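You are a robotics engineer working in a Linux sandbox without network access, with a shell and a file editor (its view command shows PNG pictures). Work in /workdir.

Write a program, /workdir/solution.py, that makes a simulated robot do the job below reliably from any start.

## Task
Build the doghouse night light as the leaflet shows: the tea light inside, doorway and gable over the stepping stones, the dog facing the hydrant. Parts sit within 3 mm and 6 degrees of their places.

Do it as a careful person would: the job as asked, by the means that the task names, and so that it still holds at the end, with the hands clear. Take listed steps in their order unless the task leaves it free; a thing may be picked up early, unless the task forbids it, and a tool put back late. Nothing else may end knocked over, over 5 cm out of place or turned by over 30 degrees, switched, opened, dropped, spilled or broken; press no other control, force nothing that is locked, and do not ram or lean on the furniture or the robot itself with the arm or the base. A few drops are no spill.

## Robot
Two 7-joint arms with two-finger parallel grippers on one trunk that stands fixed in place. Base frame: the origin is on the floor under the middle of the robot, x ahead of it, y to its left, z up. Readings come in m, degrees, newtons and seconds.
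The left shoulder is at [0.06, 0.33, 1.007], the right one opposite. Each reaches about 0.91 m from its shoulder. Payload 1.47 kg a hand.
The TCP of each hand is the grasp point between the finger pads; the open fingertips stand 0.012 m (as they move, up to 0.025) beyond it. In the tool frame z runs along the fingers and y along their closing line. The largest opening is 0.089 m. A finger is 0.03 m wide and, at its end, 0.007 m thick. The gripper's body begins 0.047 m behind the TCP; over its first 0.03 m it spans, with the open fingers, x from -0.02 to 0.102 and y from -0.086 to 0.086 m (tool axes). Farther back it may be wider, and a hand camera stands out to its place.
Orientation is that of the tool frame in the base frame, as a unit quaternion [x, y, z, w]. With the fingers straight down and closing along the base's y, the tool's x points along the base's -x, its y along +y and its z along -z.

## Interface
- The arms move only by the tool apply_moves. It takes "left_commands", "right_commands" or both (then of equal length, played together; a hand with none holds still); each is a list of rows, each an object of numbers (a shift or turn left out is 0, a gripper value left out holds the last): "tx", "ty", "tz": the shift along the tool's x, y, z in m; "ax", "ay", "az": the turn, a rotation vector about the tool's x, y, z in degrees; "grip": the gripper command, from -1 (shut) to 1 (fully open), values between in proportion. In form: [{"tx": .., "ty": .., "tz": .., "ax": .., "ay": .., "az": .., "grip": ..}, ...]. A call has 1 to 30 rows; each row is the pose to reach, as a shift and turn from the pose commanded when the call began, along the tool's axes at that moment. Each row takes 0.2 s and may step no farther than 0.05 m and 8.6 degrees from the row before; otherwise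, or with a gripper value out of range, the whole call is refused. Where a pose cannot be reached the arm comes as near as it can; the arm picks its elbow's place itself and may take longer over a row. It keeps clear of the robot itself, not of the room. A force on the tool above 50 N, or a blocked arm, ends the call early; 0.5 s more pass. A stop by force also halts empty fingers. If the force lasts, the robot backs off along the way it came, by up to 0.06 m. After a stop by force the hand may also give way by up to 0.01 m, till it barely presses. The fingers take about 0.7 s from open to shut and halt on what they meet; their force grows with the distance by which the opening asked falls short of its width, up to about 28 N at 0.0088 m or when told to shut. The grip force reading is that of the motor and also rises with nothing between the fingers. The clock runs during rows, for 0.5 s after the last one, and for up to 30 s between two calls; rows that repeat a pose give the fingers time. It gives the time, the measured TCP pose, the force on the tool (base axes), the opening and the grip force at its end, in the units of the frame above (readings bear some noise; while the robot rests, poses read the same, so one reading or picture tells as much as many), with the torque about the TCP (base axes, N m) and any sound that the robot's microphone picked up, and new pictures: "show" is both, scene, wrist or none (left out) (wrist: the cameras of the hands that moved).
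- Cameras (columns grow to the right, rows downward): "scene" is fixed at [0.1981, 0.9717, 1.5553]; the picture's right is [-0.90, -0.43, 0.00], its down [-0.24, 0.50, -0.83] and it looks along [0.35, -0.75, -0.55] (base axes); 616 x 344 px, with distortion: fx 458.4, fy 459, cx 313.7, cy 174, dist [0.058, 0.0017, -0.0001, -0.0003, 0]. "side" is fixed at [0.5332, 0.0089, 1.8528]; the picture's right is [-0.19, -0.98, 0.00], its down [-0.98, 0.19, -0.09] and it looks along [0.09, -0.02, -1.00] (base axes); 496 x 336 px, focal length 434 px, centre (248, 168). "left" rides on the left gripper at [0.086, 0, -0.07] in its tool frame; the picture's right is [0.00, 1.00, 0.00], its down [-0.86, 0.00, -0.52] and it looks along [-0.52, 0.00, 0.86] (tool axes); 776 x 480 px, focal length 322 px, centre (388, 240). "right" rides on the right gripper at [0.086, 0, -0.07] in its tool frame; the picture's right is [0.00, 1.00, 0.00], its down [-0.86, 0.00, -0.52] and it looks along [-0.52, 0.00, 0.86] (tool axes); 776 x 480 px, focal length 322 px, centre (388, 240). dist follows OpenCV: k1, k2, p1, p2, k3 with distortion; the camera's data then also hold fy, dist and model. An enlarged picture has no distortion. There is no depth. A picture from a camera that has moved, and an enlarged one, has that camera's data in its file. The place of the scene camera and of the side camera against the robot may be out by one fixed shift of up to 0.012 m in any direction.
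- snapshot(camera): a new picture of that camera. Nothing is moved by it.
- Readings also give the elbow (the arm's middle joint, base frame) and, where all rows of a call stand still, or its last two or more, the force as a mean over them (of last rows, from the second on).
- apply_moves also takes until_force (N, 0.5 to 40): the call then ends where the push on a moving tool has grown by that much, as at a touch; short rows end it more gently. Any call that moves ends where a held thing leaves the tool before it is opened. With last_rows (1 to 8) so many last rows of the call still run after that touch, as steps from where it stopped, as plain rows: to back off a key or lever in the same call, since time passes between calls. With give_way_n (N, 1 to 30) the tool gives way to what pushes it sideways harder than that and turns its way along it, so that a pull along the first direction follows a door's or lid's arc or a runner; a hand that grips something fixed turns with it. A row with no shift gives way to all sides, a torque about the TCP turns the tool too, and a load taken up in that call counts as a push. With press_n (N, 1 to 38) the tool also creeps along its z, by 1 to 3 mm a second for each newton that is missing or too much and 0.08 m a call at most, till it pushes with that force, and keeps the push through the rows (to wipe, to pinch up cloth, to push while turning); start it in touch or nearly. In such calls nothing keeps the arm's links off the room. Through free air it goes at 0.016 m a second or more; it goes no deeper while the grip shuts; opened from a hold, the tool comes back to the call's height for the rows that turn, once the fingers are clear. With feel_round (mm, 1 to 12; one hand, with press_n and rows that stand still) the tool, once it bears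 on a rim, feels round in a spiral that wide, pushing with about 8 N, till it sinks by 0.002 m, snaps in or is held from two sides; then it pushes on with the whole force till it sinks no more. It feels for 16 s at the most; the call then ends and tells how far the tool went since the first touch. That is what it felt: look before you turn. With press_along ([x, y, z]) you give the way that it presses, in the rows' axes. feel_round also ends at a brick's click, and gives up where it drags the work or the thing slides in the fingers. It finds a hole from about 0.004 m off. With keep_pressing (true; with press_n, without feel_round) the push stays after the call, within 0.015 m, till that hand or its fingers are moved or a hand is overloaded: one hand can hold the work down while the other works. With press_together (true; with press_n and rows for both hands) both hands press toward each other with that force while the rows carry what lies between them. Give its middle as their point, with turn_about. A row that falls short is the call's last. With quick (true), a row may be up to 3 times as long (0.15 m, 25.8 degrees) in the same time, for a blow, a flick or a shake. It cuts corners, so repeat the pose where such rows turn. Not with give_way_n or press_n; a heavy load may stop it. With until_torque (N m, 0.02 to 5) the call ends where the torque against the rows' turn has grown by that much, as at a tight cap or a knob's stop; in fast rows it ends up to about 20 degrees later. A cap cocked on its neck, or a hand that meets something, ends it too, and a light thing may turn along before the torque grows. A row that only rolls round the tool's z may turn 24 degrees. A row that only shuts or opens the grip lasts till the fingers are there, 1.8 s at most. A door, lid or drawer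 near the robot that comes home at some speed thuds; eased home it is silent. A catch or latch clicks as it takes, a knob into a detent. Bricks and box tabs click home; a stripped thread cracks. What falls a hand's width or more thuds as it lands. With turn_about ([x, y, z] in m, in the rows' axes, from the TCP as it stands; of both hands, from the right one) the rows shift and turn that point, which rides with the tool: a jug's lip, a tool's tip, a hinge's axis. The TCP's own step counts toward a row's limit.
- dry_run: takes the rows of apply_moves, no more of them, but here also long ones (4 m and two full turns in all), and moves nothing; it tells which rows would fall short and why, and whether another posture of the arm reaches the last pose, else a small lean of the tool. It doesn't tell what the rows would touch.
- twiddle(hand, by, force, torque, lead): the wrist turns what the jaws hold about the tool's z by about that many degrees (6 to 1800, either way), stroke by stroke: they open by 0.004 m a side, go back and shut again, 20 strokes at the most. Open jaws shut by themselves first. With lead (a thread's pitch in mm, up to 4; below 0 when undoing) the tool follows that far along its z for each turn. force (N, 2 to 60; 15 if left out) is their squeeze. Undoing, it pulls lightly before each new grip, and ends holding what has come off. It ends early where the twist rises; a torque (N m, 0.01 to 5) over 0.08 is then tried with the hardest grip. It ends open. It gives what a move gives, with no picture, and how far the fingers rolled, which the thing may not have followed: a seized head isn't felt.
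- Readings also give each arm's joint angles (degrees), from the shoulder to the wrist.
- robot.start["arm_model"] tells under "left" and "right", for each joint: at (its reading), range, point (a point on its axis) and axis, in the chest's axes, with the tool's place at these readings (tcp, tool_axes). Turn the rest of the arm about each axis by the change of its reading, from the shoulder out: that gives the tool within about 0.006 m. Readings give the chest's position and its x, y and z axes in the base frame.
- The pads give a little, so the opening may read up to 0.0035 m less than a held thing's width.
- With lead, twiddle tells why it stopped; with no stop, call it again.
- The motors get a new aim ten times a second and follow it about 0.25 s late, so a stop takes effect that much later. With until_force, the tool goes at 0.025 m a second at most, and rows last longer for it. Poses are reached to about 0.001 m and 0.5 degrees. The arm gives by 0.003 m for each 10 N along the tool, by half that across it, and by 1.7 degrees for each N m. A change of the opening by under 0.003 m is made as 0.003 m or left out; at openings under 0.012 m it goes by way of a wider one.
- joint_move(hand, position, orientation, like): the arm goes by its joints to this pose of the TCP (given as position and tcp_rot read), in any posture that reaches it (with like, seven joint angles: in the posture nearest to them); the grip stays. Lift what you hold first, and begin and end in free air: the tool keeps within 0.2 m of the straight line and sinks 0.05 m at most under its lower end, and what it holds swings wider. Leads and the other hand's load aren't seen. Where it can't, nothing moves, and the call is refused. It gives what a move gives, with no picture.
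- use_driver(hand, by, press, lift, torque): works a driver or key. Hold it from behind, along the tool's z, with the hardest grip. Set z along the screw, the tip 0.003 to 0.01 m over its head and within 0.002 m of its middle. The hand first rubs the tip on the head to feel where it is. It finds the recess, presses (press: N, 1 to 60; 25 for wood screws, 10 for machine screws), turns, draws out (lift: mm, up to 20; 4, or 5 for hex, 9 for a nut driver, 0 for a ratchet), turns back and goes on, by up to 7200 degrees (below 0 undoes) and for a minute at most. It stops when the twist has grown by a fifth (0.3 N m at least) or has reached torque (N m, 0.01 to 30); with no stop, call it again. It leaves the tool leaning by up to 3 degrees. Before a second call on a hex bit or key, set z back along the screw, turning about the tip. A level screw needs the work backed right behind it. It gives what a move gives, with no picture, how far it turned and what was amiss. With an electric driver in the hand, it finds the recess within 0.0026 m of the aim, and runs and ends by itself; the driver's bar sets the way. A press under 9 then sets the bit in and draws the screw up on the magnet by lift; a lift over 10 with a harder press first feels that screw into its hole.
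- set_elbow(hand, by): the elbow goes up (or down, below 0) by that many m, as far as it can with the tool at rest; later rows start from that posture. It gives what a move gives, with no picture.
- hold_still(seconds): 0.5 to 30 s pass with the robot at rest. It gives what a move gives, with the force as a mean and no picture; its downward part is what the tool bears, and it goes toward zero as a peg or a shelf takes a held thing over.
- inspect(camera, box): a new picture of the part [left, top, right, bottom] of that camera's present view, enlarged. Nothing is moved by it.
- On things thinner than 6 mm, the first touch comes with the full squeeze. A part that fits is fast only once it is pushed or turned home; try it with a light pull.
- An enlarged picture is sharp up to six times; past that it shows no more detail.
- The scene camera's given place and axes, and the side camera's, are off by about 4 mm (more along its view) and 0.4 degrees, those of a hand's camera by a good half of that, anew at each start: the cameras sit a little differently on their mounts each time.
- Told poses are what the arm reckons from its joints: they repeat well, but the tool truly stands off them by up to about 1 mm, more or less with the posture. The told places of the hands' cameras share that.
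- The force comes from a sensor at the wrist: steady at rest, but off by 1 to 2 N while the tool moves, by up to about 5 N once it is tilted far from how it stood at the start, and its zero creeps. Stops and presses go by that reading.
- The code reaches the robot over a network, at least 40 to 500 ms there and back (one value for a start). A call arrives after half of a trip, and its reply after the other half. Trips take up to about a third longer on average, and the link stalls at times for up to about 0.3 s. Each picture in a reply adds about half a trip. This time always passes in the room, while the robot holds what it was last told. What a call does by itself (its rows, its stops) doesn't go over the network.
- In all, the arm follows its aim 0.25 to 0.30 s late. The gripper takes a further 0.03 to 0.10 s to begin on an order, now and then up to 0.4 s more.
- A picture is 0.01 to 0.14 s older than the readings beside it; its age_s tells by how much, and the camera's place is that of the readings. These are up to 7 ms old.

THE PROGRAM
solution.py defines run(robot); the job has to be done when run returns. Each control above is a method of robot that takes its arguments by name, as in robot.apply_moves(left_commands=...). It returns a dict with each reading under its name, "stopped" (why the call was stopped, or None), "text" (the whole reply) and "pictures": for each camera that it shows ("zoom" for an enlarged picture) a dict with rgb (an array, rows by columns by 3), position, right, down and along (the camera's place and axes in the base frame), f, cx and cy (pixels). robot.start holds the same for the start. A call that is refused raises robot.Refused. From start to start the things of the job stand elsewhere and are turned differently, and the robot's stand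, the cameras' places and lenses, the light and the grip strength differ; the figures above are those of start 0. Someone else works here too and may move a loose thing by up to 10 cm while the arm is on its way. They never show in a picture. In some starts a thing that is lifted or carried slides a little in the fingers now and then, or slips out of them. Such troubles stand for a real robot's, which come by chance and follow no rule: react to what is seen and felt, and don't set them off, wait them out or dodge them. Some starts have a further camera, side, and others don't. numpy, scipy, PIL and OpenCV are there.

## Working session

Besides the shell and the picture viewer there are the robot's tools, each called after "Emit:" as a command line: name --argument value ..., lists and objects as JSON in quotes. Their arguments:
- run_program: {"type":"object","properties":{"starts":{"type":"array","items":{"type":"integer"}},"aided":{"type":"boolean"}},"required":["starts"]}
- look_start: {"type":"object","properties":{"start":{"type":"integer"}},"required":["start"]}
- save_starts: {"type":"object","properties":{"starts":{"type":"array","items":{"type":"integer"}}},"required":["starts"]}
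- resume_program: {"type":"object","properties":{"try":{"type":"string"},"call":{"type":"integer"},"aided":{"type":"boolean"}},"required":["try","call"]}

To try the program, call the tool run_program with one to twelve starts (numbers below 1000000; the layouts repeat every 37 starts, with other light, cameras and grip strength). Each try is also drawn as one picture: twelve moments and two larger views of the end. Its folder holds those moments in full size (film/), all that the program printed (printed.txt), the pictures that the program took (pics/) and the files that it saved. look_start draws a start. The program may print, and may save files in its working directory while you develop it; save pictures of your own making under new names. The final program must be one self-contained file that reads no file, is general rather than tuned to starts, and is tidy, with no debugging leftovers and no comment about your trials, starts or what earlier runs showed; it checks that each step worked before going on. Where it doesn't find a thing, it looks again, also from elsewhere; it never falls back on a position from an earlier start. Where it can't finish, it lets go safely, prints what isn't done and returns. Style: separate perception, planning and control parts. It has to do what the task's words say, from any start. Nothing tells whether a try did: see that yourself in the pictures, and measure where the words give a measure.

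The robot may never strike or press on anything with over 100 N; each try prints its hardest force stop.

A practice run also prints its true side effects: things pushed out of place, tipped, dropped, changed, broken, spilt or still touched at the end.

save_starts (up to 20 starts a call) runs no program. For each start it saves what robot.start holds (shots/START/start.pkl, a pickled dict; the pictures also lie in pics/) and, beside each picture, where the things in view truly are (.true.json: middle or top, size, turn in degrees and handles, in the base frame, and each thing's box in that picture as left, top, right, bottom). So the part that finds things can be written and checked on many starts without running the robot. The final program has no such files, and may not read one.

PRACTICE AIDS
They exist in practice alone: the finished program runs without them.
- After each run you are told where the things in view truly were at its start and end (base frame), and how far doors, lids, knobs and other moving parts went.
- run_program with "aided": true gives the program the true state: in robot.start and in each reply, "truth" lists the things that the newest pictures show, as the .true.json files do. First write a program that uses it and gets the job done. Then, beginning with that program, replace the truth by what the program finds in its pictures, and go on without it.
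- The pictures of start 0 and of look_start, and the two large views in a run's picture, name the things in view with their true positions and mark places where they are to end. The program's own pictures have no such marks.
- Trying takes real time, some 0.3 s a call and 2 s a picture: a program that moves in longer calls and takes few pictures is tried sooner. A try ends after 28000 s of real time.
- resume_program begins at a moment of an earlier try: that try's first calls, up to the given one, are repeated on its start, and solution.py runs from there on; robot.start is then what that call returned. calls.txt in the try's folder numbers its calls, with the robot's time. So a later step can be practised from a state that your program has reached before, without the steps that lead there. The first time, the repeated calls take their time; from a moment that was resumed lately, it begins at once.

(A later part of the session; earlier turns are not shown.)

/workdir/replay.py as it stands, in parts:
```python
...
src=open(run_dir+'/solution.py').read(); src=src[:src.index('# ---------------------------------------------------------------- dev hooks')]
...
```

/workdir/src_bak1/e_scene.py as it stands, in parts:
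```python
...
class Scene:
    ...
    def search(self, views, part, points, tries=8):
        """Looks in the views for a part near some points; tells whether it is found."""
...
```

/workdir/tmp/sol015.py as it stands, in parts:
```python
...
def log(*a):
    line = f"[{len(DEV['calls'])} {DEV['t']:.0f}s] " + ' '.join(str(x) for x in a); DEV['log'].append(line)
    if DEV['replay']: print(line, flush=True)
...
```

```bash
cd /workdir && cat dev.py replay.py sv.py lg.sh; ls runs tmp | head -120; cat tmp/noway.py
```

```text
exec(open('/workdir/tools.py').read())
import time,json,glob,os
for _f in ('e_find','e_scene','f_robot','g_motion','h_plan','i_arm'): exec(open(f'/workdir/src/{_f}.py').read())
def survey_views(n):
    d=load(f'/workdir/data/s{n}.pkl'); vs=[]
    for v in d['views']:
        pic=dict(v,rgb=cv2.imdecode(v['rgb'],1))
        w=View(pic,v['T'],v['side'],[Body(hand_shape(v['opening'],True),v['tool'])]); w.rec=v; vs.append(w)
    return vs,d['K']
def truth(n):
    out=[]
    for f in glob.glob(f'/workdir/shots/{n%37}/pics/*.true.json'):
        j=json.load(open(f)); j=j if isinstance(j,list) else j['things']
        for t in j:
            if not any(t['name']==o['name'] and np.allclose(t['centre'],o['centre']) for o in out): out.append(t)
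    return out
S=dict(plate=plate_shape(),tray=tray_shape(),post=post_shape(66,'bark'),wall=wall_shape(),door=doorway_shape(),fence=fence_shape(),bone=bone_shape())
def calibrated(n):
    vs,K=survey_views(n); c=load(f'/workdir/data/c{n}.pkl')
    for v,T in zip(vs,c['cams']): v.T=v.told=T
    return vs,Body(S['plate'],c['plate']),Body(S['tray'],c['tray']),[Body(S[k],T) for k,T in c['parts']]
S.update(fpost=post_shape(36,'wood'),roof=roof_shape(),dog=dog_shape(),tea=tea_light_shape(),hydrant=hydrant_shape(),tree=tree_shape(),leaflet=leaflet_shape())
STARTS=sorted(int(os.path.basename(f)[1:-4]) for f in glob.glob('/workdir/data/s*.pkl'))

from types import SimpleNamespace as NS
def fake_arms(n=0):
    r=NS(start=load(f'/workdir/shots/{n%37}/start.pkl')); arms=[Arm(r,'left'),Arm(r,'right')]
    for a in arms: a.q=a.home_q; a.told=a.home
    return arms
KN=dict(roof=ROOF,tea=TEA_LIGHT,tree=TREE,hydrant=HYDRANT,dog=DOG,fpost=FENCE_POST)
def offline_scene(n):
    c=load(f'/workdir/data/c{n}.pkl'); sc=Scene(Body(S['plate'],c['plate'])); sc._fill_racks(); sc.leaflet=Body(S['leaflet'],load(f'/workdir/data/l{n}.pkl'))
    for k,T in load(f'/workdir/data/p{n}.pkl'): next(p for p in sc.parts if p.kind is KN[k] and p.T is None).put(T)
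    return sc
exec(open('/workdir/src/j_build.py').read())
def tw(v): return f"({' '.join(f'{x*1e3:.2f}' for x in v[:3])} | {' '.join(f'{x:.2f}' for x in np.degrees(v[3:]))})"
def off_seat(seat, T): return min((twist_between(seat.T @ S_, T) for S_ in seat.kind.symmetries), key=lambda t: np.linalg.norm(t[3:]))
class Run:
    def __init__(s,name):
        s.dir=sorted(glob.glob(f'/workdir/runs/{name}*'))[-1] if not os.path.isdir(f'/workdir/runs/{name}') else f'/workdir/runs/{name}'
        s.rec=load(s.dir+('/rec2.pkl' if os.path.exists(s.dir+'/rec2.pkl') else '/rec.pkl')); s.snaps=s.rec['snaps']
        s.files=sorted(glob.glob(s.dir+'/pics/*zoom.png'),key=lambda f:int(f.split('/')[-1].split('_')[0]))
    def find(s,call,tag=None): return next(x for x in s.snaps if x['call']==call and tag in(None,x['tag']))
    def view(s,v):
        w=View(dict(v,rgb=cv2.imread(s.files[v['n']])[:,:,::-1].copy()),v['told'],v['side'],[Body(_hand_shape(*k),T) for k,T in v['screens'] if k],v['cast']); w.T=v['T']; w.info=v; return w
    def restore(s,x,tag=None):
        if not isinstance(x,dict): x=s.find(x,tag)
        sc=Scene(Body(S['plate'],x['plate'])); sc.tray.T=sc.table.T=x['tray']
        if x['leaflet'] is not None: sc.leaflet=Body(S['leaflet'],x['leaflet'])
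        for p,(T,st,ls) in zip(sc.parts,x['parts']): p.T,p.studied,p.last_seen=T,st,ls
        sc.held=None if x['held'] is None else sc.parts[x['held']]; sc.built={sc.seats[a]:sc.parts[b] for a,b in x['built'].items()}
        def dec(a):
            return {'part':lambda:sc.parts[a[1]],'seat':lambda:(sc.seats+sc.racks)[a[1]],'place':lambda:Seat(sc.parts[a[1]].kind,sc.tray,a[2],0.0),'list':lambda:[dec(b) for b in a[1]],'points':lambda:a[1:],'raw':lambda:a[1]}[a[0]]()
        return sc,[s.view(v) for v in x['views']],[dec(a) for a in x['args']]
def crop(v,b,bodies,others,size=300,k=1.25):
    s=size/2/(b.shape.radius*k*v.f/v.project(b.middle)[1]); s=min(s,4); p=(v.project(b.middle)[0]*s).astype(int); h=size//2
    im=np.pad(draw(v,bodies,others,s=s),((h,h),(h,h),(0,0))); p=np.clip(p,0,np.array(im.shape[1::-1])-size); return im[p[1]:p[1]+size,p[0]:p[0]+size]
import sys,pickle,glob,cv2,numpy as np
run_dir=sys.argv[1]; upto=int(sys.argv[2]) if len(sys.argv)>2 else 10**9
src=open(run_dir+'/solution.py').read(); src=src[:src.index('# ---------------------------------------------------------------- dev hooks')]
exec(src+open('/workdir/src/z_dev.py').read())
rec=pickle.load(open(run_dir+'/rec.pkl','rb')); files=sorted(glob.glob(run_dir+'/pics/*zoom.png'),key=lambda f:int(f.split('/')[-1].split('_')[0]))
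class Done(BaseException): pass
class Fake:
    class Refused(Exception): pass
    start=rec['start']; i=0; n=0
    def __getattr__(s,name):
        def call(**kw):
            if s.i>=min(upto,len(rec['calls'])): raise Done
            nm,k,r=rec['calls'][s.i]; s.i+=1; assert nm==name,(s.i,nm,name)
            if 'refused' in r: raise s.Refused(r['refused'])
            r=dict(r); pics={}
            for key,p in r['pictures'].items(): pics[key]=dict(p,rgb=cv2.imread(files[s.n])[:,:,::-1].copy()); s.n+=1
            r['pictures']=pics; return r
        return call
DEV['replay']=True
try: run(Fake())
except Done: pass
pickle.dump(dict(start=rec['start'],calls=DEV['calls'],snaps=DEV.get('snaps')),open(run_dir+'/rec2.pkl','wb'))
# sv.py RUN:CALL[:TAG] ... : crops round the house for each view of a snapshot
exec(open('/workdir/dev.py').read())
import sys
rows=[]
for arg in sys.argv[1:]:
    name,call,*rest=arg.split(':'); R=Run(name); sc,vs,a=R.restore(int(call),rest[0] if rest and rest[0] else None)
    k=float(rest[1]) if len(rest)>1 else 1.0
    b=Body(ROOF.shape,sc.plate.T@shift(0,-0.03,0.0)); 
    vs=[v for v in vs if v.frames(v.project(b.middle)[0])][:4]
    rows.append([crop(v,b,sc.placed() if len(rest)>2 else [],sc.obstacles(),400,1.3*k) for v in vs]+[np.zeros((400,400,3),np.uint8)]*(4-len(vs)))
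tile(rows,'tmp/o.png')
#!/bin/bash
# lg.sh RUN FROM TO [regex]
sed -e 's/the force on the tool.*//' -e "s/cams.*//" -e 's/; the commanded pose.*//' runs/$1/log.txt | awk -v a=${2:-0} -v b=${3:-99999} '{c=substr($1,2)+0} c>=a && c<=b' | grep -E "${4:-TAKE|TROUBLE|DROP|AUDIT|PLATE|study|search|SET DOWN|plan|seated False|elbow|unfold|REFUSED|Trace|Error}" | cut -c1-${W:-190}
runs:
002_start1
004_start0
005_start0
006_start0
007_start0
008_start0
009_start5
010_start0
010_start1
011_start0
011_start5
012_start1
012_start15
012_start16
012_start19
012_start2
012_start25
012_start28
012_start30
012_start31
012_start9
013_start1
014_start0
014_start1
014_start15
014_start2
014_start25
014_start3
014_start4
014_start6
015_start10
015_start11
015_start12
015_start13
015_start14
015_start17
015_start7
015_start8

tmp:
a.png
all.sh
anch.py
anch2.py
b1.py
b2.py
cal.py
cal2.py
cams5.pkl
collect.py
d0.txt
d1.txt
dogcams.pkl
drop.py
e1.py
e2.py
e3.py
empty.py
h1.py
k.py
leaf.png
leafA.png
leafB.png
leafC.png
m1.png
m2.png
m3.png
main.py
mount5.pkl
mount5b.pkl
n17.txt
noway.py
noway_015_start10.pkl
o.png
o1.txt
o2.txt
rack.py
rack2.py
showsurvey.py
side0.png
side1.png
side2.png
side3.png
slips.py
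sol015.py
t.py
t10.py
t2.py
t3.py
t4.py
t5.py
t6.py
t7.py
t8.py
t9.py
v.png
v1.py
v2.py
v3.py
v4.py
v5.py
v6.py
v7.py
w1.py
import sys
s=open('/workdir/replay.py').read()
s=s.replace("DEV['replay']=True","""
DEV['replay']=True; _log=log
def log(*a): pass
_pp=plan_path; CASES=[]
def plan_path(arm,goal,q,obstacles,other):
    r=_pp(arm,goal,q,obstacles,other)
    if r is None and STATE.get('bring'):
        sc=STATE['crew'].scene
        st=lambda a:dict(side=a.side,q=a.q,T=a.T,opening=a.opening,load=a.load and sc.parts.index(a.load),grasp=a.grasp)
        CASES.append(dict(call=len(DEV['calls']),arm=st(arm),other=st(other),goal=goal,q=q,plate=sc.plate.T,tray=sc.tray.T,leaflet=sc.leaflet.T,parts=[p.T for p in sc.parts],clutter=[(c.shape.corners,c.T) for c in sc.clutter]))
        pickle.dump(CASES,open('/workdir/tmp/noway_'+run_dir.split('/')[-1]+'.pkl','wb')); print('case',len(DEV['calls']),flush=True)
    return r
STATE={}
_b=Crew.bring
def bring(self,arm,goal,q,postures):
    STATE.update(bring=True,crew=self)
    try: _b(self,arm,goal,q,postures)
    except Trouble as t:
        o=self.other(arm); print(len(DEV['calls']),t,'clear of other',arms_clear(arm,postures,o,o.q[None],0.01),np.degrees(arm.q).round(),np.degrees(o.q).round(),flush=True); raise
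    finally: STATE['bring']=False
Crew.bring=bring
""").replace("pickle.dump(dict(start","(dict(start")
s=s[:s.index("(dict(start")]
exec(s)
```

```bash
cd /workdir && python3 - <<'E'
s=open('replay.py').read()
s=s.replace("src=open(run_dir+'/solution.py').read(); src=src[:src.index('# ---------------------------------------------------------------- dev hooks')]\nexec(src+open('/workdir/src/z_dev.py').read())","exec(open(run_dir+'/solution.py').read())")
open('replay.py','w').write(s)
E
cat replay.py | head -4
(OMP_NUM_THREADS=1 nohup python3 tmp/noway.py runs/015_start10 400 > tmp/n10.txt 2>&1 &)
(OMP_NUM_THREADS=1 nohup python3 tmp/noway.py runs/015_start17 660 > tmp/n17.txt 2>&1 &)
./lg.sh 015_start10 200 520
```

```text
import sys,pickle,glob,cv2,numpy as np
run_dir=sys.argv[1]; upto=int(sys.argv[2]) if len(sys.argv)>2 else 10**9
exec(open(run_dir+'/solution.py').read())
rec=pickle.load(open(run_dir+'/rec.pkl','rb')); files=sorted(glob.glob(run_dir+'/pics/*zoom.png'),key=lambda f:int(f.split('/')[-1].split('_')[0]))
[201 489s] search 1s [('window wall', ([90, 246, 15], 0, np.float64(0.91)))]
[205 500s] study window wall 2 [90, 246, 14] tilt 0 moved 0.3 0deg credit 0.92
[211 516s] AUDIT 3 of 6 unbuilt [] 1.1s
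[211 516s] TAKE window wall left at [90, 246, 14] w5 lean 0/0 cost 3.4 -> seat [-3, 40, 0]
[229 555s] TAKE window wall left at [90, 340, 15] w5 lean 0/0 cost 3.0 -> seat [-3, -35, 0]
[237 576s] DROP window wall at [693. 395. 890.]
[240 580s] TROUBLE the left arm was stopped on its way: the held thing left the tool (practice)
[246 594s] search 1s [('window wall', ([55, 340, -9], 106, np.float64(0.88)))]
[250 606s] study window wall 2 [55, 340, -9] tilt 106 moved 0.2 0deg credit 0.94
[256 623s] AUDIT 3 of 7 unbuilt [] 1.2s
[256 623s] TAKE window wall left at [55, 340, -9] w65 lean 14/60 cost 18.0 -> rack [90, 340, -18]
[264 644s] DROP window wall at [693. 394. 834.]
[267 649s] TROUBLE the left arm was stopped on its way: the held thing left the tool (practice)
[269 654s]    unfold left True [-59.  -1.  42. 137. -45. -22.  35.]
[275 667s] search 1s [('window wall', ([82, 340, 22], 90, np.float64(0.9)))]
[279 678s] study window wall 2 [82, 340, 21] tilt 90 moved 0.4 0deg credit 0.72
[281 684s] AUDIT 1 of 7 unbuilt [] 0.2s
[281 684s] TAKE window wall left at [82, 340, 21] w5 lean 61/30 cost 10.6 -> seat [-3, -35, 0]
[282 691s] TROUBLE the left arm finds no way
[288 706s] AUDIT 3 of 7 unbuilt [] 1.3s
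[288 706s] TAKE window wall left at [82, 340, 21] w5 lean 61/30 cost 13.1 -> seat [-3, -35, 0]
[297 739s] DROP window wall at [598.  20. 890.]
[301 741s] TROUBLE it slipped out of the jaws
[307 754s] search 3s [('window wall', ([-2, 40, 33], 90, np.float64(0.47)))]
[313 779s] study window wall 2 [-2, 40, 33] tilt 90 moved 0.2 0deg credit 0.57
[321 806s] AUDIT 3 of 7 unbuilt [] 1.3s
[321 806s]    plan 14s True
[321 806s] TAKE window wall left at [35, 2, 33] w5 lean 0/0 cost 2.8 -> rack [90, 150, -18]
[325 831s] TROUBLE something is not where it was
[331 844s] search 1s [('window wall', ([33, 46, 32], 180, np.float64(0.67)))]
[335 854s] study window wall 2 [30, 46, 31] tilt 89 moved 3.6 89deg credit 0.63
[341 865s] PLATE MOVED (34.39 5.52 0.16 | -0.06 0.02 -1.78)
[341 865s] AUDIT 3 of 7 unbuilt [('house post', [68, -31, 0]), ('window wall', [69, 7, 0])] 2.0s
[346 883s] study house post 2 LOST
[350 892s] study window wall 2 [76, 8, 33] tilt 1 moved 8.1 13deg credit 0.75
[356 907s] search 1s [('house post', ([171, -24, -21], 90, np.float64(0.75)))]
[360 919s] study house post 2 [172, -25, -21] tilt 90 moved 0.6 1deg credit 0.83
[360 919s] TAKE house post left at [172, -25, -21] w18 lean 30/30 cost 6.6 -> mat [-158, -70, -11]
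[380 972s] study house post 2 [-135, -56, -11] tilt 90 moved 1.0 1deg credit 0.83
[380 972s] TAKE house post right at [-135, -56, -11] w18 lean 30/60 cost 10.8 -> seat [68, -31, 0]
[380 972s] TROUBLE the right arm finds no way
[386 985s] AUDIT 3 of 5 unbuilt [] 0.9s
[386 985s] TAKE house post right at [-135, -56, -11] w18 lean 30/60 cost 14.0 -> seat [68, -31, 0]
[395 1015s]    elbow left [ 37. -44. -43. 135. -36.  68.  30.] -> [  3. -31. -19. 137. -13.  58.  11.]
[404 1032s] TAKE window wall left at [76, 8, 33] w5 lean 15/15 cost 3.4 -> seat [69, 7, 0]
[425 1082s]    plan 14s True
[425 1082s] TAKE window wall left at [69, 7, 33] w5 lean 15/15 cost 2.5 -> rack [90, 150, -18]
[432 1111s] DROP window wall at [683. 123. 908.]
[435 1116s] TROUBLE the left arm was stopped on its way: the held thing left the tool (practice)
[442 1132s] search 1s [('window wall', ([33, -19, 25], 90, np.float64(0.86)))]
[446 1142s] study window wall 2 [34, -20, 25] tilt 90 moved 0.2 0deg credit 0.88
[452 1157s] AUDIT 3 of 6 unbuilt [] 0.9s
[452 1157s] TAKE window wall right at [34, -20, 25] w5 lean 60/45 cost 23.7 -> seat [31, -29, 0]
[463 1190s]    unfold right True [ 47.   0. -29. 136. -47. -21. -20.]
[475 1219s]    plan 17s True
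[475 1219s] TAKE window wall left at [31, -29, 33] w5 lean 1/0 cost 3.1 -> rack [90, 245, -18]
[494 1282s] TAKE window wall left at [90, 246, 14] w5 lean 0/0 cost 2.4 -> seat [69, 7, 0]
[502 1303s] DROP window wall at [691. 301. 927.]
[505 1308s] TROUBLE the left arm was stopped on its way: the held thing left the tool (practice)
[511 1321s] search 1s [('window wall', ([55, 263, -9], 105, np.float64(0.88)))]
[515 1332s] study window wall 2 [55, 262, -9] tilt 90 moved 0.3 90deg credit 0.94
```

```bash
cd /workdir && ./lg.sh 015_start17 280 900 | cut -c1-170
```

```text
[285 656s] search 1s [('picket fence', ([97, -32, -17], 90, np.float64(0.7)))]
[290 674s] study picket fence 2 [97, -32, -17] tilt 90 moved 0.6 0deg credit 0.87
[296 688s] AUDIT 3 of 11 unbuilt [] 1.8s
[296 688s] TAKE picket fence left at [5, 340, -1] w5 lean 0/0 cost 3.3 -> seat [35, -72, 0]
[315 743s] TAKE picket fence left at [5, 245, -1] w5 lean 1/0 cost 3.1 -> seat [-40, -72, 0]
[323 770s] DROP picket fence at [592.  76. 882.]
[326 774s] TROUBLE the left arm was stopped on its way: the held thing left the tool (practice)
[332 790s] search 2s [('picket fence', False)]
[354 838s] search 5s [('picket fence', False)]
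[361 866s] AUDIT 3 of 12 unbuilt [] 1.8s
[361 866s] TAKE picket fence left at [98, -32, -17] w65 lean 1/0 cost 12.8 -> mat [-118, -61, -18]
[383 927s] study picket fence 2 [-134, -57, -17] tilt 90 moved 2.0 0deg credit 0.82
[383 927s] TAKE picket fence right at [-134, -57, -17] w65 lean 60/30 cost 23.8 -> rack [-85, 150, -18]
[401 966s] TAKE picket fence left at [-85, 150, -1] w5 lean 0/0 cost 3.2 -> seat [-40, -72, 0]
[411 996s] DROP picket fence at [560. -17. 874.]
[415 998s] TROUBLE it slipped out of the jaws
[421 1010s] search 4s [('picket fence', ([-9, 44, 33], 90, np.float64(0.55))), ('picket fence', ([-8, 44, 33], 90, np.float64(0.6)))]
[427 1035s] study picket fence 2 LOST
[430 1041s] study picket fence 2 LOST
[438 1065s] search 5s [('picket fence', ([-40, -98, 30], 29, np.float64(0.66))), ('picket fence', False)]
[444 1083s] search 2s [('picket fence', ([-10, -34, 47], 89, np.float64(0.48)))]
[448 1094s] study picket fence 2 [-40, -86, 37] tilt 30 moved 13.9 1deg credit 0.79
[452 1104s] study picket fence 2 LOST
[462 1136s] AUDIT 3 of 12 unbuilt [] 1.9s
[468 1151s] search 2s [('picket fence', ([-47, -42, 29], 119, np.float64(0.53)))]
[472 1162s] study picket fence 2 LOST
[479 1181s] search 2s [('picket fence', False)]
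[503 1238s] search 6s [('picket fence', False)]
[503 1238s] TAKE picket fence right at [-40, -86, 37] w5 lean 29/0 cost 4.3 -> seat [-40, -72, 0]
[532 1315s] search 2s [('picket fence', False)]
[558 1380s] search 6s [('picket fence', False)]
[558 1380s]    plan 0s False
[558 1380s] TROUBLE none is in sight
[565 1412s] search 2s [('picket fence', False)]
[591 1481s] search 6s [('picket fence', False)]
[597 1507s] AUDIT 3 of 13 unbuilt [] 2.6s
[604 1531s] search 2s [('picket fence', False)]
[609 1541s]    elbow left [ -3. -70.  47. 159.   2.  48.  20.] -> [ 41. -47.  12. 155. -46.  65.  60.]
[627 1576s] search 7s [('picket fence', False)]
[627 1576s]    plan 0s False
[627 1576s] TROUBLE none is in sight
[632 1598s] search 2s [('picket fence', ([35, -58, 17], 0, np.float64(0.46)))]
[637 1616s] study picket fence 2 [35, -58, 17] tilt 1 moved 0.2 0deg credit 0.48
[643 1631s] AUDIT 3 of 13 unbuilt [] 2.2s
[643 1631s] TAKE window wall right at [-3, -35, 33] w5 lean 0/0 cost 3.2 -> rack [-85, 150, -18]
[649 1656s] TROUBLE the right arm finds no way
[649 1656s] SET DOWN window wall
[649 1656s] TROUBLE the right arm finds no way
[657 1674s] study window wall 2 [18, -230, -17] tilt 90 moved 46.9 89deg credit 0.84
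[665 1699s] AUDIT 3 of 12 unbuilt [] 2.3s
[665 1699s]    plan 9s True
[665 1699s] TAKE window wall left at [35, 3, 33] w5 lean 0/0 cost 2.6 -> rack [90, 150, -18]
[683 1750s]    plan 9s True
[683 1750s] TAKE picket fence left at [-40, -72, 17] w5 lean 0/0 cost 2.6 -> rack [5, 150, -18]
[692 1791s] DROP picket fence at [604. 206. 803.]
[696 1793s] TROUBLE it slipped out of the jaws
[702 1807s] search 1s [('picket fence', ([5, 150, -1], 0, np.float64(0.72)))]
[706 1818s] study picket fence 2 [5, 150, -1] tilt 1 moved 0.4 0deg credit 0.89
[713 1840s] AUDIT 3 of 10 unbuilt [] 2.2s
[713 1840s] TAKE picket fence left at [5, 150, -1] w5 lean 15/15 cost 4.3 -> seat [-3, -110, 0]
[731 1884s] TAKE dog left at [189, 233, -7] w60 lean 16/15 cost 13.1 -> rack [-85, 245, -5]
[740 1912s] DROP dog at [515. 297. 812.]
[744 1914s] TROUBLE it slipped out of the jaws
[751 1932s] search 1s [('dog', ([-86, 242, 8], 1, np.float64(0.64)))]
[756 1946s] study dog 2 [-85, 242, 7] tilt 1 moved 0.7 1deg credit 0.72
[763 1970s] AUDIT 3 of 11 unbuilt [] 2.5s
[763 1970s] TAKE roof right at [-113, -260, 10] w16 lean 0/0 cost 2.6 -> mat [-120, -356, -13]
[782 2017s] study roof 2 [-120, -355, 10] tilt 0 moved 0.2 0deg credit 0.95
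[782 2017s]    plan 8s True
[782 2017s] TAKE roof right at [-120, -355, 10] w16 lean 0/0 cost 2.8 -> mat [-120, -251, -13]
[805 2077s] study roof 2 [-120, -252, 10] tilt 0 moved 0.9 0deg credit 0.93
[805 2077s] TAKE roof right at [-120, -252, 10] w16 lean 0/0 cost 2.9 -> mat [-120, -341, -13]
[826 2126s] study roof 2 [-120, -340, 10] tilt 0 moved 0.2 0deg credit 0.95
[826 2126s] TAKE roof right at [-120, -340, 10] w16 lean 0/0 cost 2.6 -> mat [-120, -251, -13]
[849 2186s] study roof 2 [-120, -252, 10] tilt 0 moved 1.2 0deg credit 0.93
[849 2186s] TAKE roof right at [-120, -252, 10] w16 lean 0/0 cost 2.8 -> mat [-120, -341, -13]
[867 2233s] study roof 2 [-120, -340, 10] tilt 0 moved 0.2 0deg credit 0.96
[867 2233s] TAKE roof right at [-120, -340, 10] w16 lean 0/0 cost 2.6 -> mat [-120, -251, -13]
[890 2293s] study roof 2 [-120, -252, 10] tilt 0 moved 1.1 0deg credit 0.93
[890 2293s] TAKE roof right at [-120, -252, 10] w16 lean 0/0 cost 2.8 -> mat [-120, -341, -13]
```

```bash
cd /workdir && cat tmp/slips.py; for r in runs/01[2-5]_*; do echo "== $r: $(grep -c TAKE $r/log.txt) takes"; grep -E "TAKE|TROUBLE|DROP|search" $r/log.txt | awk '/TAKE/{t=$0; d=0} /DROP/{d=1} /TROUBLE.*(left the tool|slipped)/{if(!d){print "   " t; print "      " substr($0,1,100); s=1}} /search/{if(s){print "         " substr($0,1,140); s=0}}'; done 2>&1 | cut -c1-150
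```

```text
import pickle,glob,re,numpy as np
for d in sorted(glob.glob('/workdir/runs/01[345]*')):
    rec=pickle.load(open(d+'/rec.pkl','rb')); calls=rec['calls']; log=open(d+'/log.txt').read()
    takes=[(int(m[1]),m[2]) for m in re.finditer(r'\[(\d+) \d+s\] TAKE (.*)',log)]
    for i,(n,kw,r) in enumerate(calls):
        if 'left the tool' in str(r.get('stopped')):
            side=re.search(r'\((\w+) hand\)',r['stopped'])[1]
            j=max(k for k in range(i) if calls[k][0]=='apply_moves' and calls[k][1].get(side+'_commands',[{}])[0].get('grip')==-1)
            p0,p1=np.array(calls[j][2][side+'_position']),np.array(r[side+'_position'])
            t=[x for c,x in takes if c<=i][-1]
            print(d[-11:],i,f"dt {r['time_s']-calls[j][2]['time_s']:.0f} calls {i-j} up {1e3*(p1-p0)[2]:.0f} side {1e3*np.linalg.norm((p1-p0)[:2]):.0f} gf {calls[j][2][side+'_grip_force']} w {calls[j][2][side+'_grip_width']*1e3:.1f}", 'own' if side+'_commands' in kw else 'other', t[:95])
== runs/012_start1: 0 takes
== runs/012_start15: 0 takes
== runs/012_start16: 0 takes
== runs/012_start19: 0 takes
== runs/012_start2: 0 takes
== runs/012_start25: 0 takes
== runs/012_start28: 0 takes
== runs/012_start30: 0 takes
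== runs/012_start31: 0 takes
== runs/012_start9: 0 takes
== runs/013_start1: 20 takes
   [305 752s] TAKE picket fence left at [5, 245, -1] w5 lean 0/0 cost 2.6 -> seat [-40, -73, 0]
      [311 765s] TROUBLE stopped in row 7 (left hand): the held thing left the tool; the commanded pose is
         [317 778s] search 1s [('picket fence', ([5, 245, -1], 1, np.float64(0.8)))]
== runs/014_start0: 21 takes
== runs/014_start1: 20 takes
   [245 591s] TAKE picket fence left at [-85, 150, -1] w5 lean 0/0 cost 2.9 -> seat [35, -73, 0]
      [251 604s] TROUBLE stopped in row 10 (left hand): the held thing left the tool; the commanded pose i
         [258 622s] search 1s [('picket fence', ([-84, 150, -1], 5, np.float64(0.8)))]
== runs/014_start15: 20 takes
== runs/014_start2: 20 takes
== runs/014_start25: 30 takes
   [373 877s] TAKE picket fence left at [-86, 150, -1] w5 lean 1/0 cost 2.6 -> seat [-40, -72, 0]
      [381 896s] TROUBLE the right arm was stopped on its way: stopped in row 16 (left hand): the held thi
   [373 877s] TAKE picket fence left at [-86, 150, -1] w5 lean 1/0 cost 2.6 -> seat [-40, -72, 0]
      [384 908s] TROUBLE it slipped out of the jaws
         [389 919s] search 1s [('picket fence', ([-85, 150, -1], 0, np.float64(0.62)))]
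   [480 1106s] TAKE tree right at [56, -481, 11] w34 lean 15/15 cost 3.8 -> seat [-3, -79, 0]
      [490 1132s] TROUBLE the right arm was stopped on its way: stopped in row 9 (right hand): the held th
         [496 1146s] search 1s [('tree', ([34, -325, -3], 90, np.float64(0.82)))]
   [643 1477s] TAKE dog left at [-57, 462, -24] w60 lean 30/30 cost 18.4 -> mat [-34, -214, -13]
      [654 1513s] TROUBLE the left arm was stopped on its way: stopped in row 20 (left hand): the held thi
         [660 1528s] search 2s [('dog', ([-114, 269, -5], 78, np.float64(0.5)))]
== runs/014_start3: 15 takes
   [270 689s] TAKE picket fence left at [5, 245, -1] w5 lean 1/0 cost 3.1 -> seat [-40, -72, 0]
      [277 707s] TROUBLE stopped in row 7 (left hand): the held thing left the tool; the commanded pose is
         [284 724s] search 1s [('picket fence', ([5, 245, -1], 1, np.float64(0.75)))]
   [319 816s] TAKE picket fence left at [5, 340, -1] w5 lean 0/0 cost 2.7 -> seat [-2, -110, 0]
      [328 843s] TROUBLE the left arm was stopped on its way: stopped in row 11 (left hand): the held thin
         [334 859s] search 1s [('picket fence', ([48, 141, -17], 90, np.float64(0.86)))]
== runs/014_start4: 22 takes
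   [193 481s] TAKE window wall left at [90, 245, 14] w5 lean 0/0 cost 2.4 -> seat [-2, 40, 0]
      [201 501s] TROUBLE the right arm was stopped on its way: stopped in row 9 (left hand): the held thin
   [193 481s] TAKE window wall left at [90, 245, 14] w5 lean 0/0 cost 2.4 -> seat [-2, 40, 0]
      [203 508s] TROUBLE it slipped out of the jaws
         [209 523s] search 1s [('window wall', ([89, 245, 14], 3, np.float64(0.93)))]
   [371 922s] TAKE roof right at [-8, -240, 10] w16 lean 0/0 cost 2.9 -> seat [-2, 3, 66]
      [381 949s] TROUBLE the right arm was stopped on its way: stopped in row 5 (right hand): the held thi
         [387 962s] search 1s [('roof', ([-5, -237, 10], 0, np.float64(0.96)))]
== runs/014_start6: 19 takes
== runs/015_start10: 227 takes
   [189 461s] TAKE window wall left at [90, 245, 15] w5 lean 0/0 cost 2.7 -> seat [-3, 40, 0]
      [195 475s] TROUBLE stopped in row 10 (left hand): the held thing left the tool; the commanded pose i
         [201 489s] search 1s [('window wall', ([90, 246, 15], 0, np.float64(0.91)))]
   [1087 2870s] TAKE window wall left at [90, 341, 14] w5 lean 15/15 cost 3.0 -> seat [66, 5, 0]
      [1096 2894s] TROUBLE the left arm was stopped on its way: stopped in row 6 (left hand): the held thi
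         [1103 2909s] search 1s [('window wall', ([54, 340, -9], 106, np.float64(0.84)))]
   [2522 6444s] TAKE window wall left at [90, 150, 15] w5 lean 30/30 cost 6.9 -> seat [27, -30, 0]
      [2530 6465s] TROUBLE the left arm was stopped on its way: stopped in row 7 (left hand): the held thi
         [2537 6486s] search 1s [('window wall', ([86, 148, 28], 90, np.float64(0.9)))]
   [2757 7084s] TAKE window wall left at [27, -30, 33] w5 lean 0/0 cost 5.5 -> rack [90, 245, -18]
      [2765 7125s] TROUBLE the left arm was stopped on its way: stopped in row 21 (left hand): the held th
         [2771 7140s] search 1s [('window wall', ([90, 245, 14], 180, np.float64(0.9)))]
   [4049 10485s] TAKE window wall left at [68, 4, 33] w5 lean 15/15 cost 3.7 -> rack [90, 150, -18]
      [4057 10524s] TROUBLE the left arm was stopped on its way: stopped in row 14 (left hand): the held t
         [4063 10539s] search 1s [('window wall', ([90, 150, 15], 180, np.float64(0.87)))]
   [4109 10668s] TAKE window wall left at [90, 245, 14] w5 lean 15/15 cost 3.8 -> seat [67, 4, 0]
      [4119 10697s] TROUBLE the left arm was stopped on its way: stopped in row 6 (left hand): the held th
         [4125 10712s] search 1s [('window wall', ([96, 223, 27], 90, np.float64(0.86)))]
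   [4929 12732s] TAKE window wall left at [90, 341, 15] w5 lean 15/15 cost 6.1 -> seat [67, 4, 0]
      [4938 12755s] TROUBLE the left arm was stopped on its way: stopped in row 7 (left hand): the held th
         [4944 12768s] search 1s [('window wall', ([144, 272, -19], 75, np.float64(0.84)))]
   [5125 13240s] TAKE window wall left at [28, -31, 33] w5 lean 0/0 cost 5.5 -> rack [90, 245, -18]
      [5131 13268s] TROUBLE stopped in row 10 (left hand): the held thing left the tool; the commanded pos
         [5138 13288s] search 1s [('window wall', ([-8, -153, -5], 90, np.float64(0.82)))]
   [5425 14024s] TAKE window wall left at [90, 150, 15] w5 lean 30/30 cost 9.8 -> seat [30, -32, 0]
      [5432 14044s] TROUBLE stopped in row 10 (left hand): the held thing left the tool; the commanded pos
         [5439 14064s] search 1s [('window wall', ([90, 150, 15], 0, np.float64(0.9)))]
   [5515 14257s] TAKE window wall left at [90, 149, 14] w5 lean 0/0 cost 6.6 -> seat [30, -32, 0]
      [5565 14377s] TROUBLE stopped in row 5 (left hand): the held thing left the tool; the commanded pose
         [5570 14387s] search 1s [('window wall', ([90, 151, 14], 180, np.float64(0.83)))]
   [5647 14574s] TAKE window wall left at [90, 150, 14] w5 lean 15/15 cost 10.3 -> seat [30, -32, 0]
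      [5654 14595s] TROUBLE stopped in row 10 (left hand): the held thing left the tool; the commanded pos
   [5647 14574s] TAKE window wall left at [90, 150, 14] w5 lean 15/15 cost 10.3 -> seat [30, -32, 0]
      [5656 14599s] TROUBLE the left arm was stopped on its way: stopped in row 1 (left hand): the held th
         [5662 14612s] search 1s [('window wall', ([90, 150, 15], 180, np.float64(0.87)))]
== runs/015_start11: 30 takes
   [638 1662s] TAKE tree left at [-69, -448, -4] w34 lean 46/45 cost 11.6 -> seat [-3, -79, 0]
      [649 1696s] TROUBLE the left arm was stopped on its way: stopped in row 15 (left hand): the held thi
         [656 1716s] search 1s [('tree', ([30, -157, -4], 90, np.float64(0.79)))]
== runs/015_start12: 29 takes
   [492 1297s] TAKE picket fence left at [90, 151, -1] w5 lean 15/15 cost 4.2 -> seat [-3, -110, 0]
      [501 1322s] TROUBLE stopped in row 8 (left hand): the held thing left the tool; the commanded pose i
         [508 1344s] search 1s [('picket fence', ([90, 150, -1], 1, np.float64(0.76)))]
   [584 1546s] TAKE tree right at [-127, -206, -3] w34 lean 45/45 cost 9.6 -> seat [-3, -79, 0]
      [592 1567s] TROUBLE it slipped out of the jaws
   [584 1546s] TAKE tree right at [-127, -206, -3] w34 lean 45/45 cost 9.6 -> seat [-3, -79, 0]
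      [594 1572s] TROUBLE the right arm was stopped on its way: stopped in row 5 (right hand): the held th
         [603 1600s] search 1s [('tree', ([-122, -221, -3], 90, np.float64(0.85)))]
   [658 1761s] TAKE hydrant right at [110, -491, -7] w20 lean 15/15 cost 8.5 -> seat [-75, -120, 0]
      [667 1785s] TROUBLE the right arm was stopped on its way: stopped in row 13 (right hand): the held t
         [673 1800s] search 1s [('hydrant', ([-81, -255, -10], 89, np.float64(0.69)))]
== runs/015_start13: 26 takes
== runs/015_start14: 29 takes
== runs/015_start17: 38 takes
== runs/015_start7: 20 takes
   [146 398s] TAKE window wall left at [90, 150, 15] w5 lean 15/15 cost 3.5 -> seat [35, 3, 0]
      [153 417s] TROUBLE stopped in row 10 (left hand): the held thing left the tool; the commanded pose i
         [160 436s] search 1s [('window wall', ([90, 150, 15], 180, np.float64(0.91)))]
== runs/015_start8: 55 takes
   [392 975s] TAKE picket fence right at [7, -69, 20] w34 lean 18/15 cost 15.2 -> mat [-82, -369, -17]
      [399 993s] TROUBLE stopped in row 6 (right hand): the held thing left the tool; the commanded pose i
         [407 1016s] search 1s [('picket fence', ([10, -69, 22], 100, np.float64(0.66)))]
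   [472 1196s] TAKE picket fence right at [69, 151, -9] w65 lean 20/15 cost 15.1 -> mat [-75, -368, -18]
      [481 1223s] TROUBLE the right arm was stopped on its way: stopped in row 10 (right hand): the held t
         [487 1236s] search 1s [('picket fence', ([142, 0, -20], 76, np.float64(0.8)))]
   [499 1279s] TAKE picket fence right at [142, 0, -20] w65 lean 32/45 cost 17.7 -> rack [5, 245, -18]
      [509 1308s] TROUBLE the right arm was stopped on its way: stopped in row 13 (right hand): the held t
         [515 1320s] search 1s [('picket fence', ([124, 29, -18], 90, np.float64(0.83)))]
   [526 1353s] TAKE picket fence right at [124, 29, -17] w34 lean 15/15 cost 17.0 -> mat [-83, -370, -17]
      [535 1381s] TROUBLE the right arm was stopped on its way: stopped in row 20 (right hand): the held t
         [541 1395s] search 1s [('picket fence', ([-78, -382, -17], 90, np.float64(0.86)))]
   [951 2563s] TAKE window wall left at [6, -40, 32] w5 lean 32/60 cost 11.7 -> rack [5, 340, -18]
      [962 2596s] TROUBLE the left arm was stopped on its way: stopped in row 5 (left hand): the held thin
         [969 2616s] search 2s [('window wall', ([3, -51, 37], 24, np.float64(0.89)))]
   [1237 3509s] TAKE window wall left at [5, 245, 15] w5 lean 0/0 cost 2.1 -> rack [5, 340, -18]
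      [1243 3550s] TROUBLE stopped in row 10 (left hand): the held thing left the tool; the commanded pose
         [1251 3575s] search 1s [('window wall', ([5, 245, 14], 180, np.float64(0.86)))]
   [1282 3682s] TAKE window wall left at [4, 340, 15] w5 lean 15/15 cost 2.5 -> rack [5, 245, -18]
      [1288 3724s] TROUBLE stopped in row 10 (left hand): the held thing left the tool; the commanded pose
         [1294 3738s] search 1s [('window wall', ([5, 340, 15], 0, np.float64(0.85)))]
```

```bash
cd /workdir && python3 - <<'E'
import glob,re,numpy as np
for d in sorted(glob.glob('runs/01[345]*')):
    out=[];cur=None
    for l in open(d+'/log.txt'):
        if 'TAKE' in l:
            m=re.search(r'TAKE (.*?) (left|right).* w(\d+)',l); cur=[m[1].split()[-1][:5]+m[3],[],'']; out.append(cur)
        elif ' held True' in l and cur:
            v=np.array([float(x) for x in re.search(r'd \((.*?)\)',l)[1].replace('|','').split()])
            if not cur[1]: cur[1]=[np.linalg.norm(v[:3]),np.linalg.norm(v[3:])]
        elif 'DROP' in l and cur: cur[2]='P'
        elif ('left the tool' in l or 'slipped' in l) and 'TROUBLE' in l and cur and not cur[2]: cur[2]='X'
    print(d[5:],len(out),' '.join(f"{n}:{'%.0f/%.0f'%tuple(v) if v else ''}{x}" for n,v,x in out[:60] if x=='X' or (v and (v[0]>1.5 or v[1]>3.5))))
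E
python3 tmp/slips.py | cut -c1-170 | head -50; cat tmp/n10.txt tmp/n17.txt
```

```text
013_start1 20 light38:2/1 wall5:5/4 wall5:11/0 post18:4/1 fence5:X fence5:2/1 roof16:3/1 sign12:2/1 dog14:2/0
014_start0 21 post18:3/1 sign12:1/4 tree34:6/5 dog14:5/1
014_start1 20 light38:2/1 fence5:X roof16:2/0 dog14:2/1
014_start15 20 light38:2/1 wall5:3/0 post18:3/1 tree34:2/1 hydra20:2/1
014_start2 20 tree34:2/1
014_start25 30 light38:7/2 light38:2/1 post18:2/1 post18:3/1 post18:2/1 post18:3/2 wall5:2/0 wall5:4/4 wall5:7/1 wall5:4/2 post18:3/1 post18:3/0 fence5:13/1 fence5:X fence5:4/1 roof16:3/1 sign12:1/6 tree34:X tree34:2/3 tree34:2/8 tree34:2/1 tree34:9/10 dog60:X dog14:4/1
014_start3 15 light38:2/3 post18:2/0 fence5:X fence5:X
014_start4 22 light38:2/3 post18:2/1 wall5:X wall5:3/4 fence5:4/1 fence5:10/1 fence5:3/1 roof16:X sign12:2/1 dog14:2/1
014_start6 19 sign12:2/5
015_start10 227 light38:3/1 post18:2/1 post18:3/1 post18:2/0 wall5:X post18:2/1 wall65:2/1 wall65:2/1 wall5:2/1 wall5:2/0 wall5:12/4 wall5:2/1 wall5:8/1 wall5:2/0 wall5:2/0 wall5:8/1 wall5:21/5 wall65:4/1 wall5:7/3 wall5:X wall65:3/0 wall5:2/1 wall5:2/1 wall5:6/0
015_start11 30 post18:3/2 wall5:2/0 wall65:3/4 sign12:3/3 sign55:2/5 tree34:X tree34:2/2 dog14:7/4 hydra20:3/3 hydra20:2/3
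015_start12 29 light38:3/0 post18:2/1 wall5:2/0 wall5:2/0 post18:2/1 fence5:5/0 fence65:2/0 fence5:X fence5:2/1 sign12:2/1 tree34:X hydra20:X hydra20:2/3 hydra20:2/2
015_start13 26 light38:2/1 post18:2/0 wall5:2/1 wall5:2/0 wall5:2/1 sign30:2/1
015_start14 29 post18:2/0 post18:2/1 wall65:3/1 fence65:2/0 tree34:2/0 dog14:2/2 hydra20:2/3
015_start17 38 light38:2/0 wall5:2/0 post18:18/0 fence5:14/0
015_start7 20 light38:2/2 post18:2/1 post18:2/1 wall5:X wall5:2/0
015_start8 55 wall5:2/0 fence5:2/0 fence34:X fence65:X fence65:X fence34:X fence65:2/0 fence5:4/1 roof16:2/0 post18:2/1 tree34:3/2 wall5:X post18:2/1 wall5:13/1 wall5:2/1 wall5:2/1 wall5:X wall5:X wall5:2/1
/013_start1 310 dt 2 calls 1 up 25 side 0 gf 21.1 w 5.3 own picket fence left at [5, 245, -1] w5 lean 0/0 cost 2.6 -> seat [-40, -73, 0]
/014_start1 250 dt 2 calls 1 up 33 side 1 gf 21.5 w 5.3 own picket fence left at [-85, 150, -1] w5 lean 0/0 cost 2.9 -> seat [35, -73, 0]
014_start25 379 dt 7 calls 2 up 33 side 0 gf 26.4 w 4.8 other picket fence left at [-86, 150, -1] w5 lean 1/0 cost 2.6 -> seat [-40, -72, 0]
014_start25 488 dt 9 calls 3 up 92 side 187 gf 27.6 w 33.9 own tree right at [56, -481, 11] w34 lean 15/15 cost 3.8 -> seat [-3, -79, 0]
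014_start25 652 dt 13 calls 3 up 280 side 243 gf 27.3 w 58.8 own dog left at [-57, 462, -24] w60 lean 30/30 cost 18.4 -> mat [-34, -214, -13]
/014_start3 276 dt 2 calls 1 up 25 side 0 gf 26.5 w 5.3 own picket fence left at [5, 245, -1] w5 lean 1/0 cost 3.1 -> seat [-40, -72, 0]
/014_start3 326 dt 13 calls 3 up 138 side 273 gf 26.2 w 4.8 own picket fence left at [5, 340, -1] w5 lean 0/0 cost 2.7 -> seat [-2, -110, 0]
/014_start4 199 dt 5 calls 2 up 33 side 1 gf 26.6 w 5.3 other window wall left at [90, 245, 14] w5 lean 0/0 cost 2.4 -> seat [-2, 40, 0]
/014_start4 379 dt 4 calls 2 up 99 side 2 gf 27.9 w 16.0 own roof right at [-8, -240, 10] w16 lean 0/0 cost 2.9 -> seat [-2, 3, 66]
015_start10 194 dt 3 calls 1 up 33 side 0 gf 26.6 w 4.8 own window wall left at [90, 245, 15] w5 lean 0/0 cost 2.7 -> seat [-3, 40, 0]
015_start10 1094 dt 12 calls 3 up 138 side 9 gf 26.5 w 4.8 own window wall left at [90, 341, 14] w5 lean 15/15 cost 3.0 -> seat [66, 5, 0]
015_start10 2528 dt 5 calls 2 up 176 side 36 gf 26.3 w 4.8 own window wall left at [90, 150, 15] w5 lean 30/30 cost 6.9 -> seat [27, -30, 0]
015_start10 2763 dt 10 calls 2 up 15 side 284 gf 26.9 w 5.2 own window wall left at [27, -30, 33] w5 lean 0/0 cost 5.5 -> rack [90, 245, -18]
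015_start10 4055 dt 9 calls 2 up 16 side 150 gf 26.7 w 5.2 own window wall left at [68, 4, 33] w5 lean 15/15 cost 3.7 -> rack [90, 150, -18]
015_start10 4117 dt 11 calls 3 up 90 side 100 gf 27.1 w 4.8 own window wall left at [90, 245, 14] w5 lean 15/15 cost 3.8 -> seat [67, 4, 0]
015_start10 4936 dt 9 calls 3 up 85 side 167 gf 26.8 w 4.8 own window wall left at [90, 341, 15] w5 lean 15/15 cost 6.1 -> seat [67, 4, 0]
015_start10 5130 dt 2 calls 1 up 36 side 0 gf 25.9 w 4.8 own window wall left at [28, -31, 33] w5 lean 0/0 cost 5.5 -> rack [90, 245, -18]
015_start10 5431 dt 3 calls 1 up 34 side 1 gf 26.9 w 5.2 own window wall left at [90, 150, 15] w5 lean 30/30 cost 9.8 -> seat [30, -32, 0]
015_start10 5564 dt 107 calls 45 up 23 side 1 gf 27.0 w 5.2 own window wall left at [90, 149, 14] w5 lean 0/0 cost 6.6 -> seat [30, -32, 0]
015_start10 5653 dt 3 calls 1 up 34 side 1 gf 26.7 w 4.8 own window wall left at [90, 150, 14] w5 lean 15/15 cost 10.3 -> seat [30, -32, 0]
015_start10 5654 dt 4 calls 2 up 36 side 4 gf 26.7 w 4.8 own window wall left at [90, 150, 14] w5 lean 15/15 cost 10.3 -> seat [30, -32, 0]
015_start11 647 dt 6 calls 2 up 96 side 228 gf 24.9 w 33.7 own tree left at [-69, -448, -4] w34 lean 46/45 cost 11.6 -> seat [-3, -79, 0]
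015_start12 500 dt 2 calls 1 up 27 side 0 gf 26.7 w 4.8 own picket fence left at [90, 151, -1] w5 lean 15/15 cost 4.2 -> seat [-3, -110, 0]
015_start12 592 dt 4 calls 2 up 41 side 19 gf 27.3 w 33.5 own tree right at [-127, -206, -3] w34 lean 45/45 cost 9.6 -> seat [-3, -79, 0]
015_start12 665 dt 6 calls 2 up 88 side 311 gf 27.6 w 18.5 own hydrant right at [110, -491, -7] w20 lean 15/15 cost 8.5 -> seat [-75, -120, 0]
015_start13 520 dt 2 calls 3 up 16 side 13 gf 22.1 w 0.0 own tree right at [-11, -201, -2] w34 lean 30/60 cost 11.2 -> seat [-3, -79, 0]
/015_start7 152 dt 3 calls 1 up 33 side 1 gf 21.9 w 4.7 own window wall left at [90, 150, 15] w5 lean 15/15 cost 3.5 -> seat [35, 3, 0]
/015_start7 389 dt 1 calls 1 up 10 side 2 gf 16.5 w 0.0 own tree right at [32, -586, -14] w34 lean 30/60 cost 12.5 -> seat [-3, -79, 0]
/015_start8 398 dt 2 calls 1 up 18 side 1 gf 27.9 w 33.9 own picket fence right at [7, -69, 20] w34 lean 18/15 cost 15.2 -> mat [-82, -369, -17]
/015_start8 479 dt 5 calls 2 up 84 side 220 gf 27.7 w 65.3 own picket fence right at [69, 151, -9] w65 lean 20/15 cost 15.1 -> mat [-75, -368, -18]
/015_start8 507 dt 10 calls 3 up 161 side 72 gf 27.7 w 64.7 own picket fence right at [142, 0, -20] w65 lean 32/45 cost 17.7 -> rack [5, 245, -18]
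/015_start8 533 dt 7 calls 2 up 35 side 454 gf 28.6 w 33.9 own picket fence right at [124, 29, -17] w34 lean 15/15 cost 17.0 -> mat [-83, -370, -17]
/015_start8 960 dt 4 calls 2 up 124 side 9 gf 26.9 w 5.2 own window wall left at [6, -40, 32] w5 lean 32/60 cost 11.7 -> rack [5, 340, -18]
/015_start8 1242 dt 2 calls 1 up 33 side 0 gf 27.1 w 4.9 own window wall left at [5, 245, 15] w5 lean 0/0 cost 2.1 -> rack [5, 340, -18]
/015_start8 1287 dt 3 calls 1 up 34 side 0 gf 26.7 w 4.9 own window wall left at [4, 340, 15] w5 lean 15/15 cost 2.5 -> rack [5, 245, -18]
```

```bash
cd /workdir && sleep 100; cat tmp/n10.txt tmp/n17.txt; ps aux | grep noway | head -3
```

```text
case 171
window wall: stopped in row 10 (left hand): the held thing left the tool; the commanded pose is now the measured one
240 the left arm was stopped on its way: the held thing left the tool (practice) clear of other [ True  True  True] [ 11.  38. -26.  68.  16.  78.  76.] [ -6. -30. -12. 137.  -8.  57.   7.]
window wall: the left arm was stopped on its way: the held thing left the tool (practice)
267 the left arm was stopped on its way: the held thing left the tool (practice) clear of other [ True  True  True] [-34.  35.  28. 132.  -1. -42. -17.] [ 39.  21.  30. 107. -64.  76.  -3.]
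window wall: the left arm was stopped on its way: the held thing left the tool (practice)
case 282
case 282
282 the left arm finds no way clear of other [ True  True  True] [ 35.  28.  -6.  71.   2.  82. -50.] [ 44.  63.  14.  51. -55.  25. -74.]
278 the right arm was stopped on its way: the held thing left the tool (practice) clear of other [ True  True  True] [ 18.  41.  17.  66. -12.  74. -56.] [-16. -29.  -4. 137.  -2.  57.   2.]
picket fence: the right arm was stopped on its way: the held thing left the tool (practice)
326 the left arm was stopped on its way: the held thing left the tool (practice) clear of other [ True  True  True] [ 47.  27. -26.  88.  11.  68. 108.] [-24. -29.   3. 137.   2.  57.  -2.]
agent     6815  0.0  0.0   4320  2664 ?        S    03:56   0:00 grep noway
```

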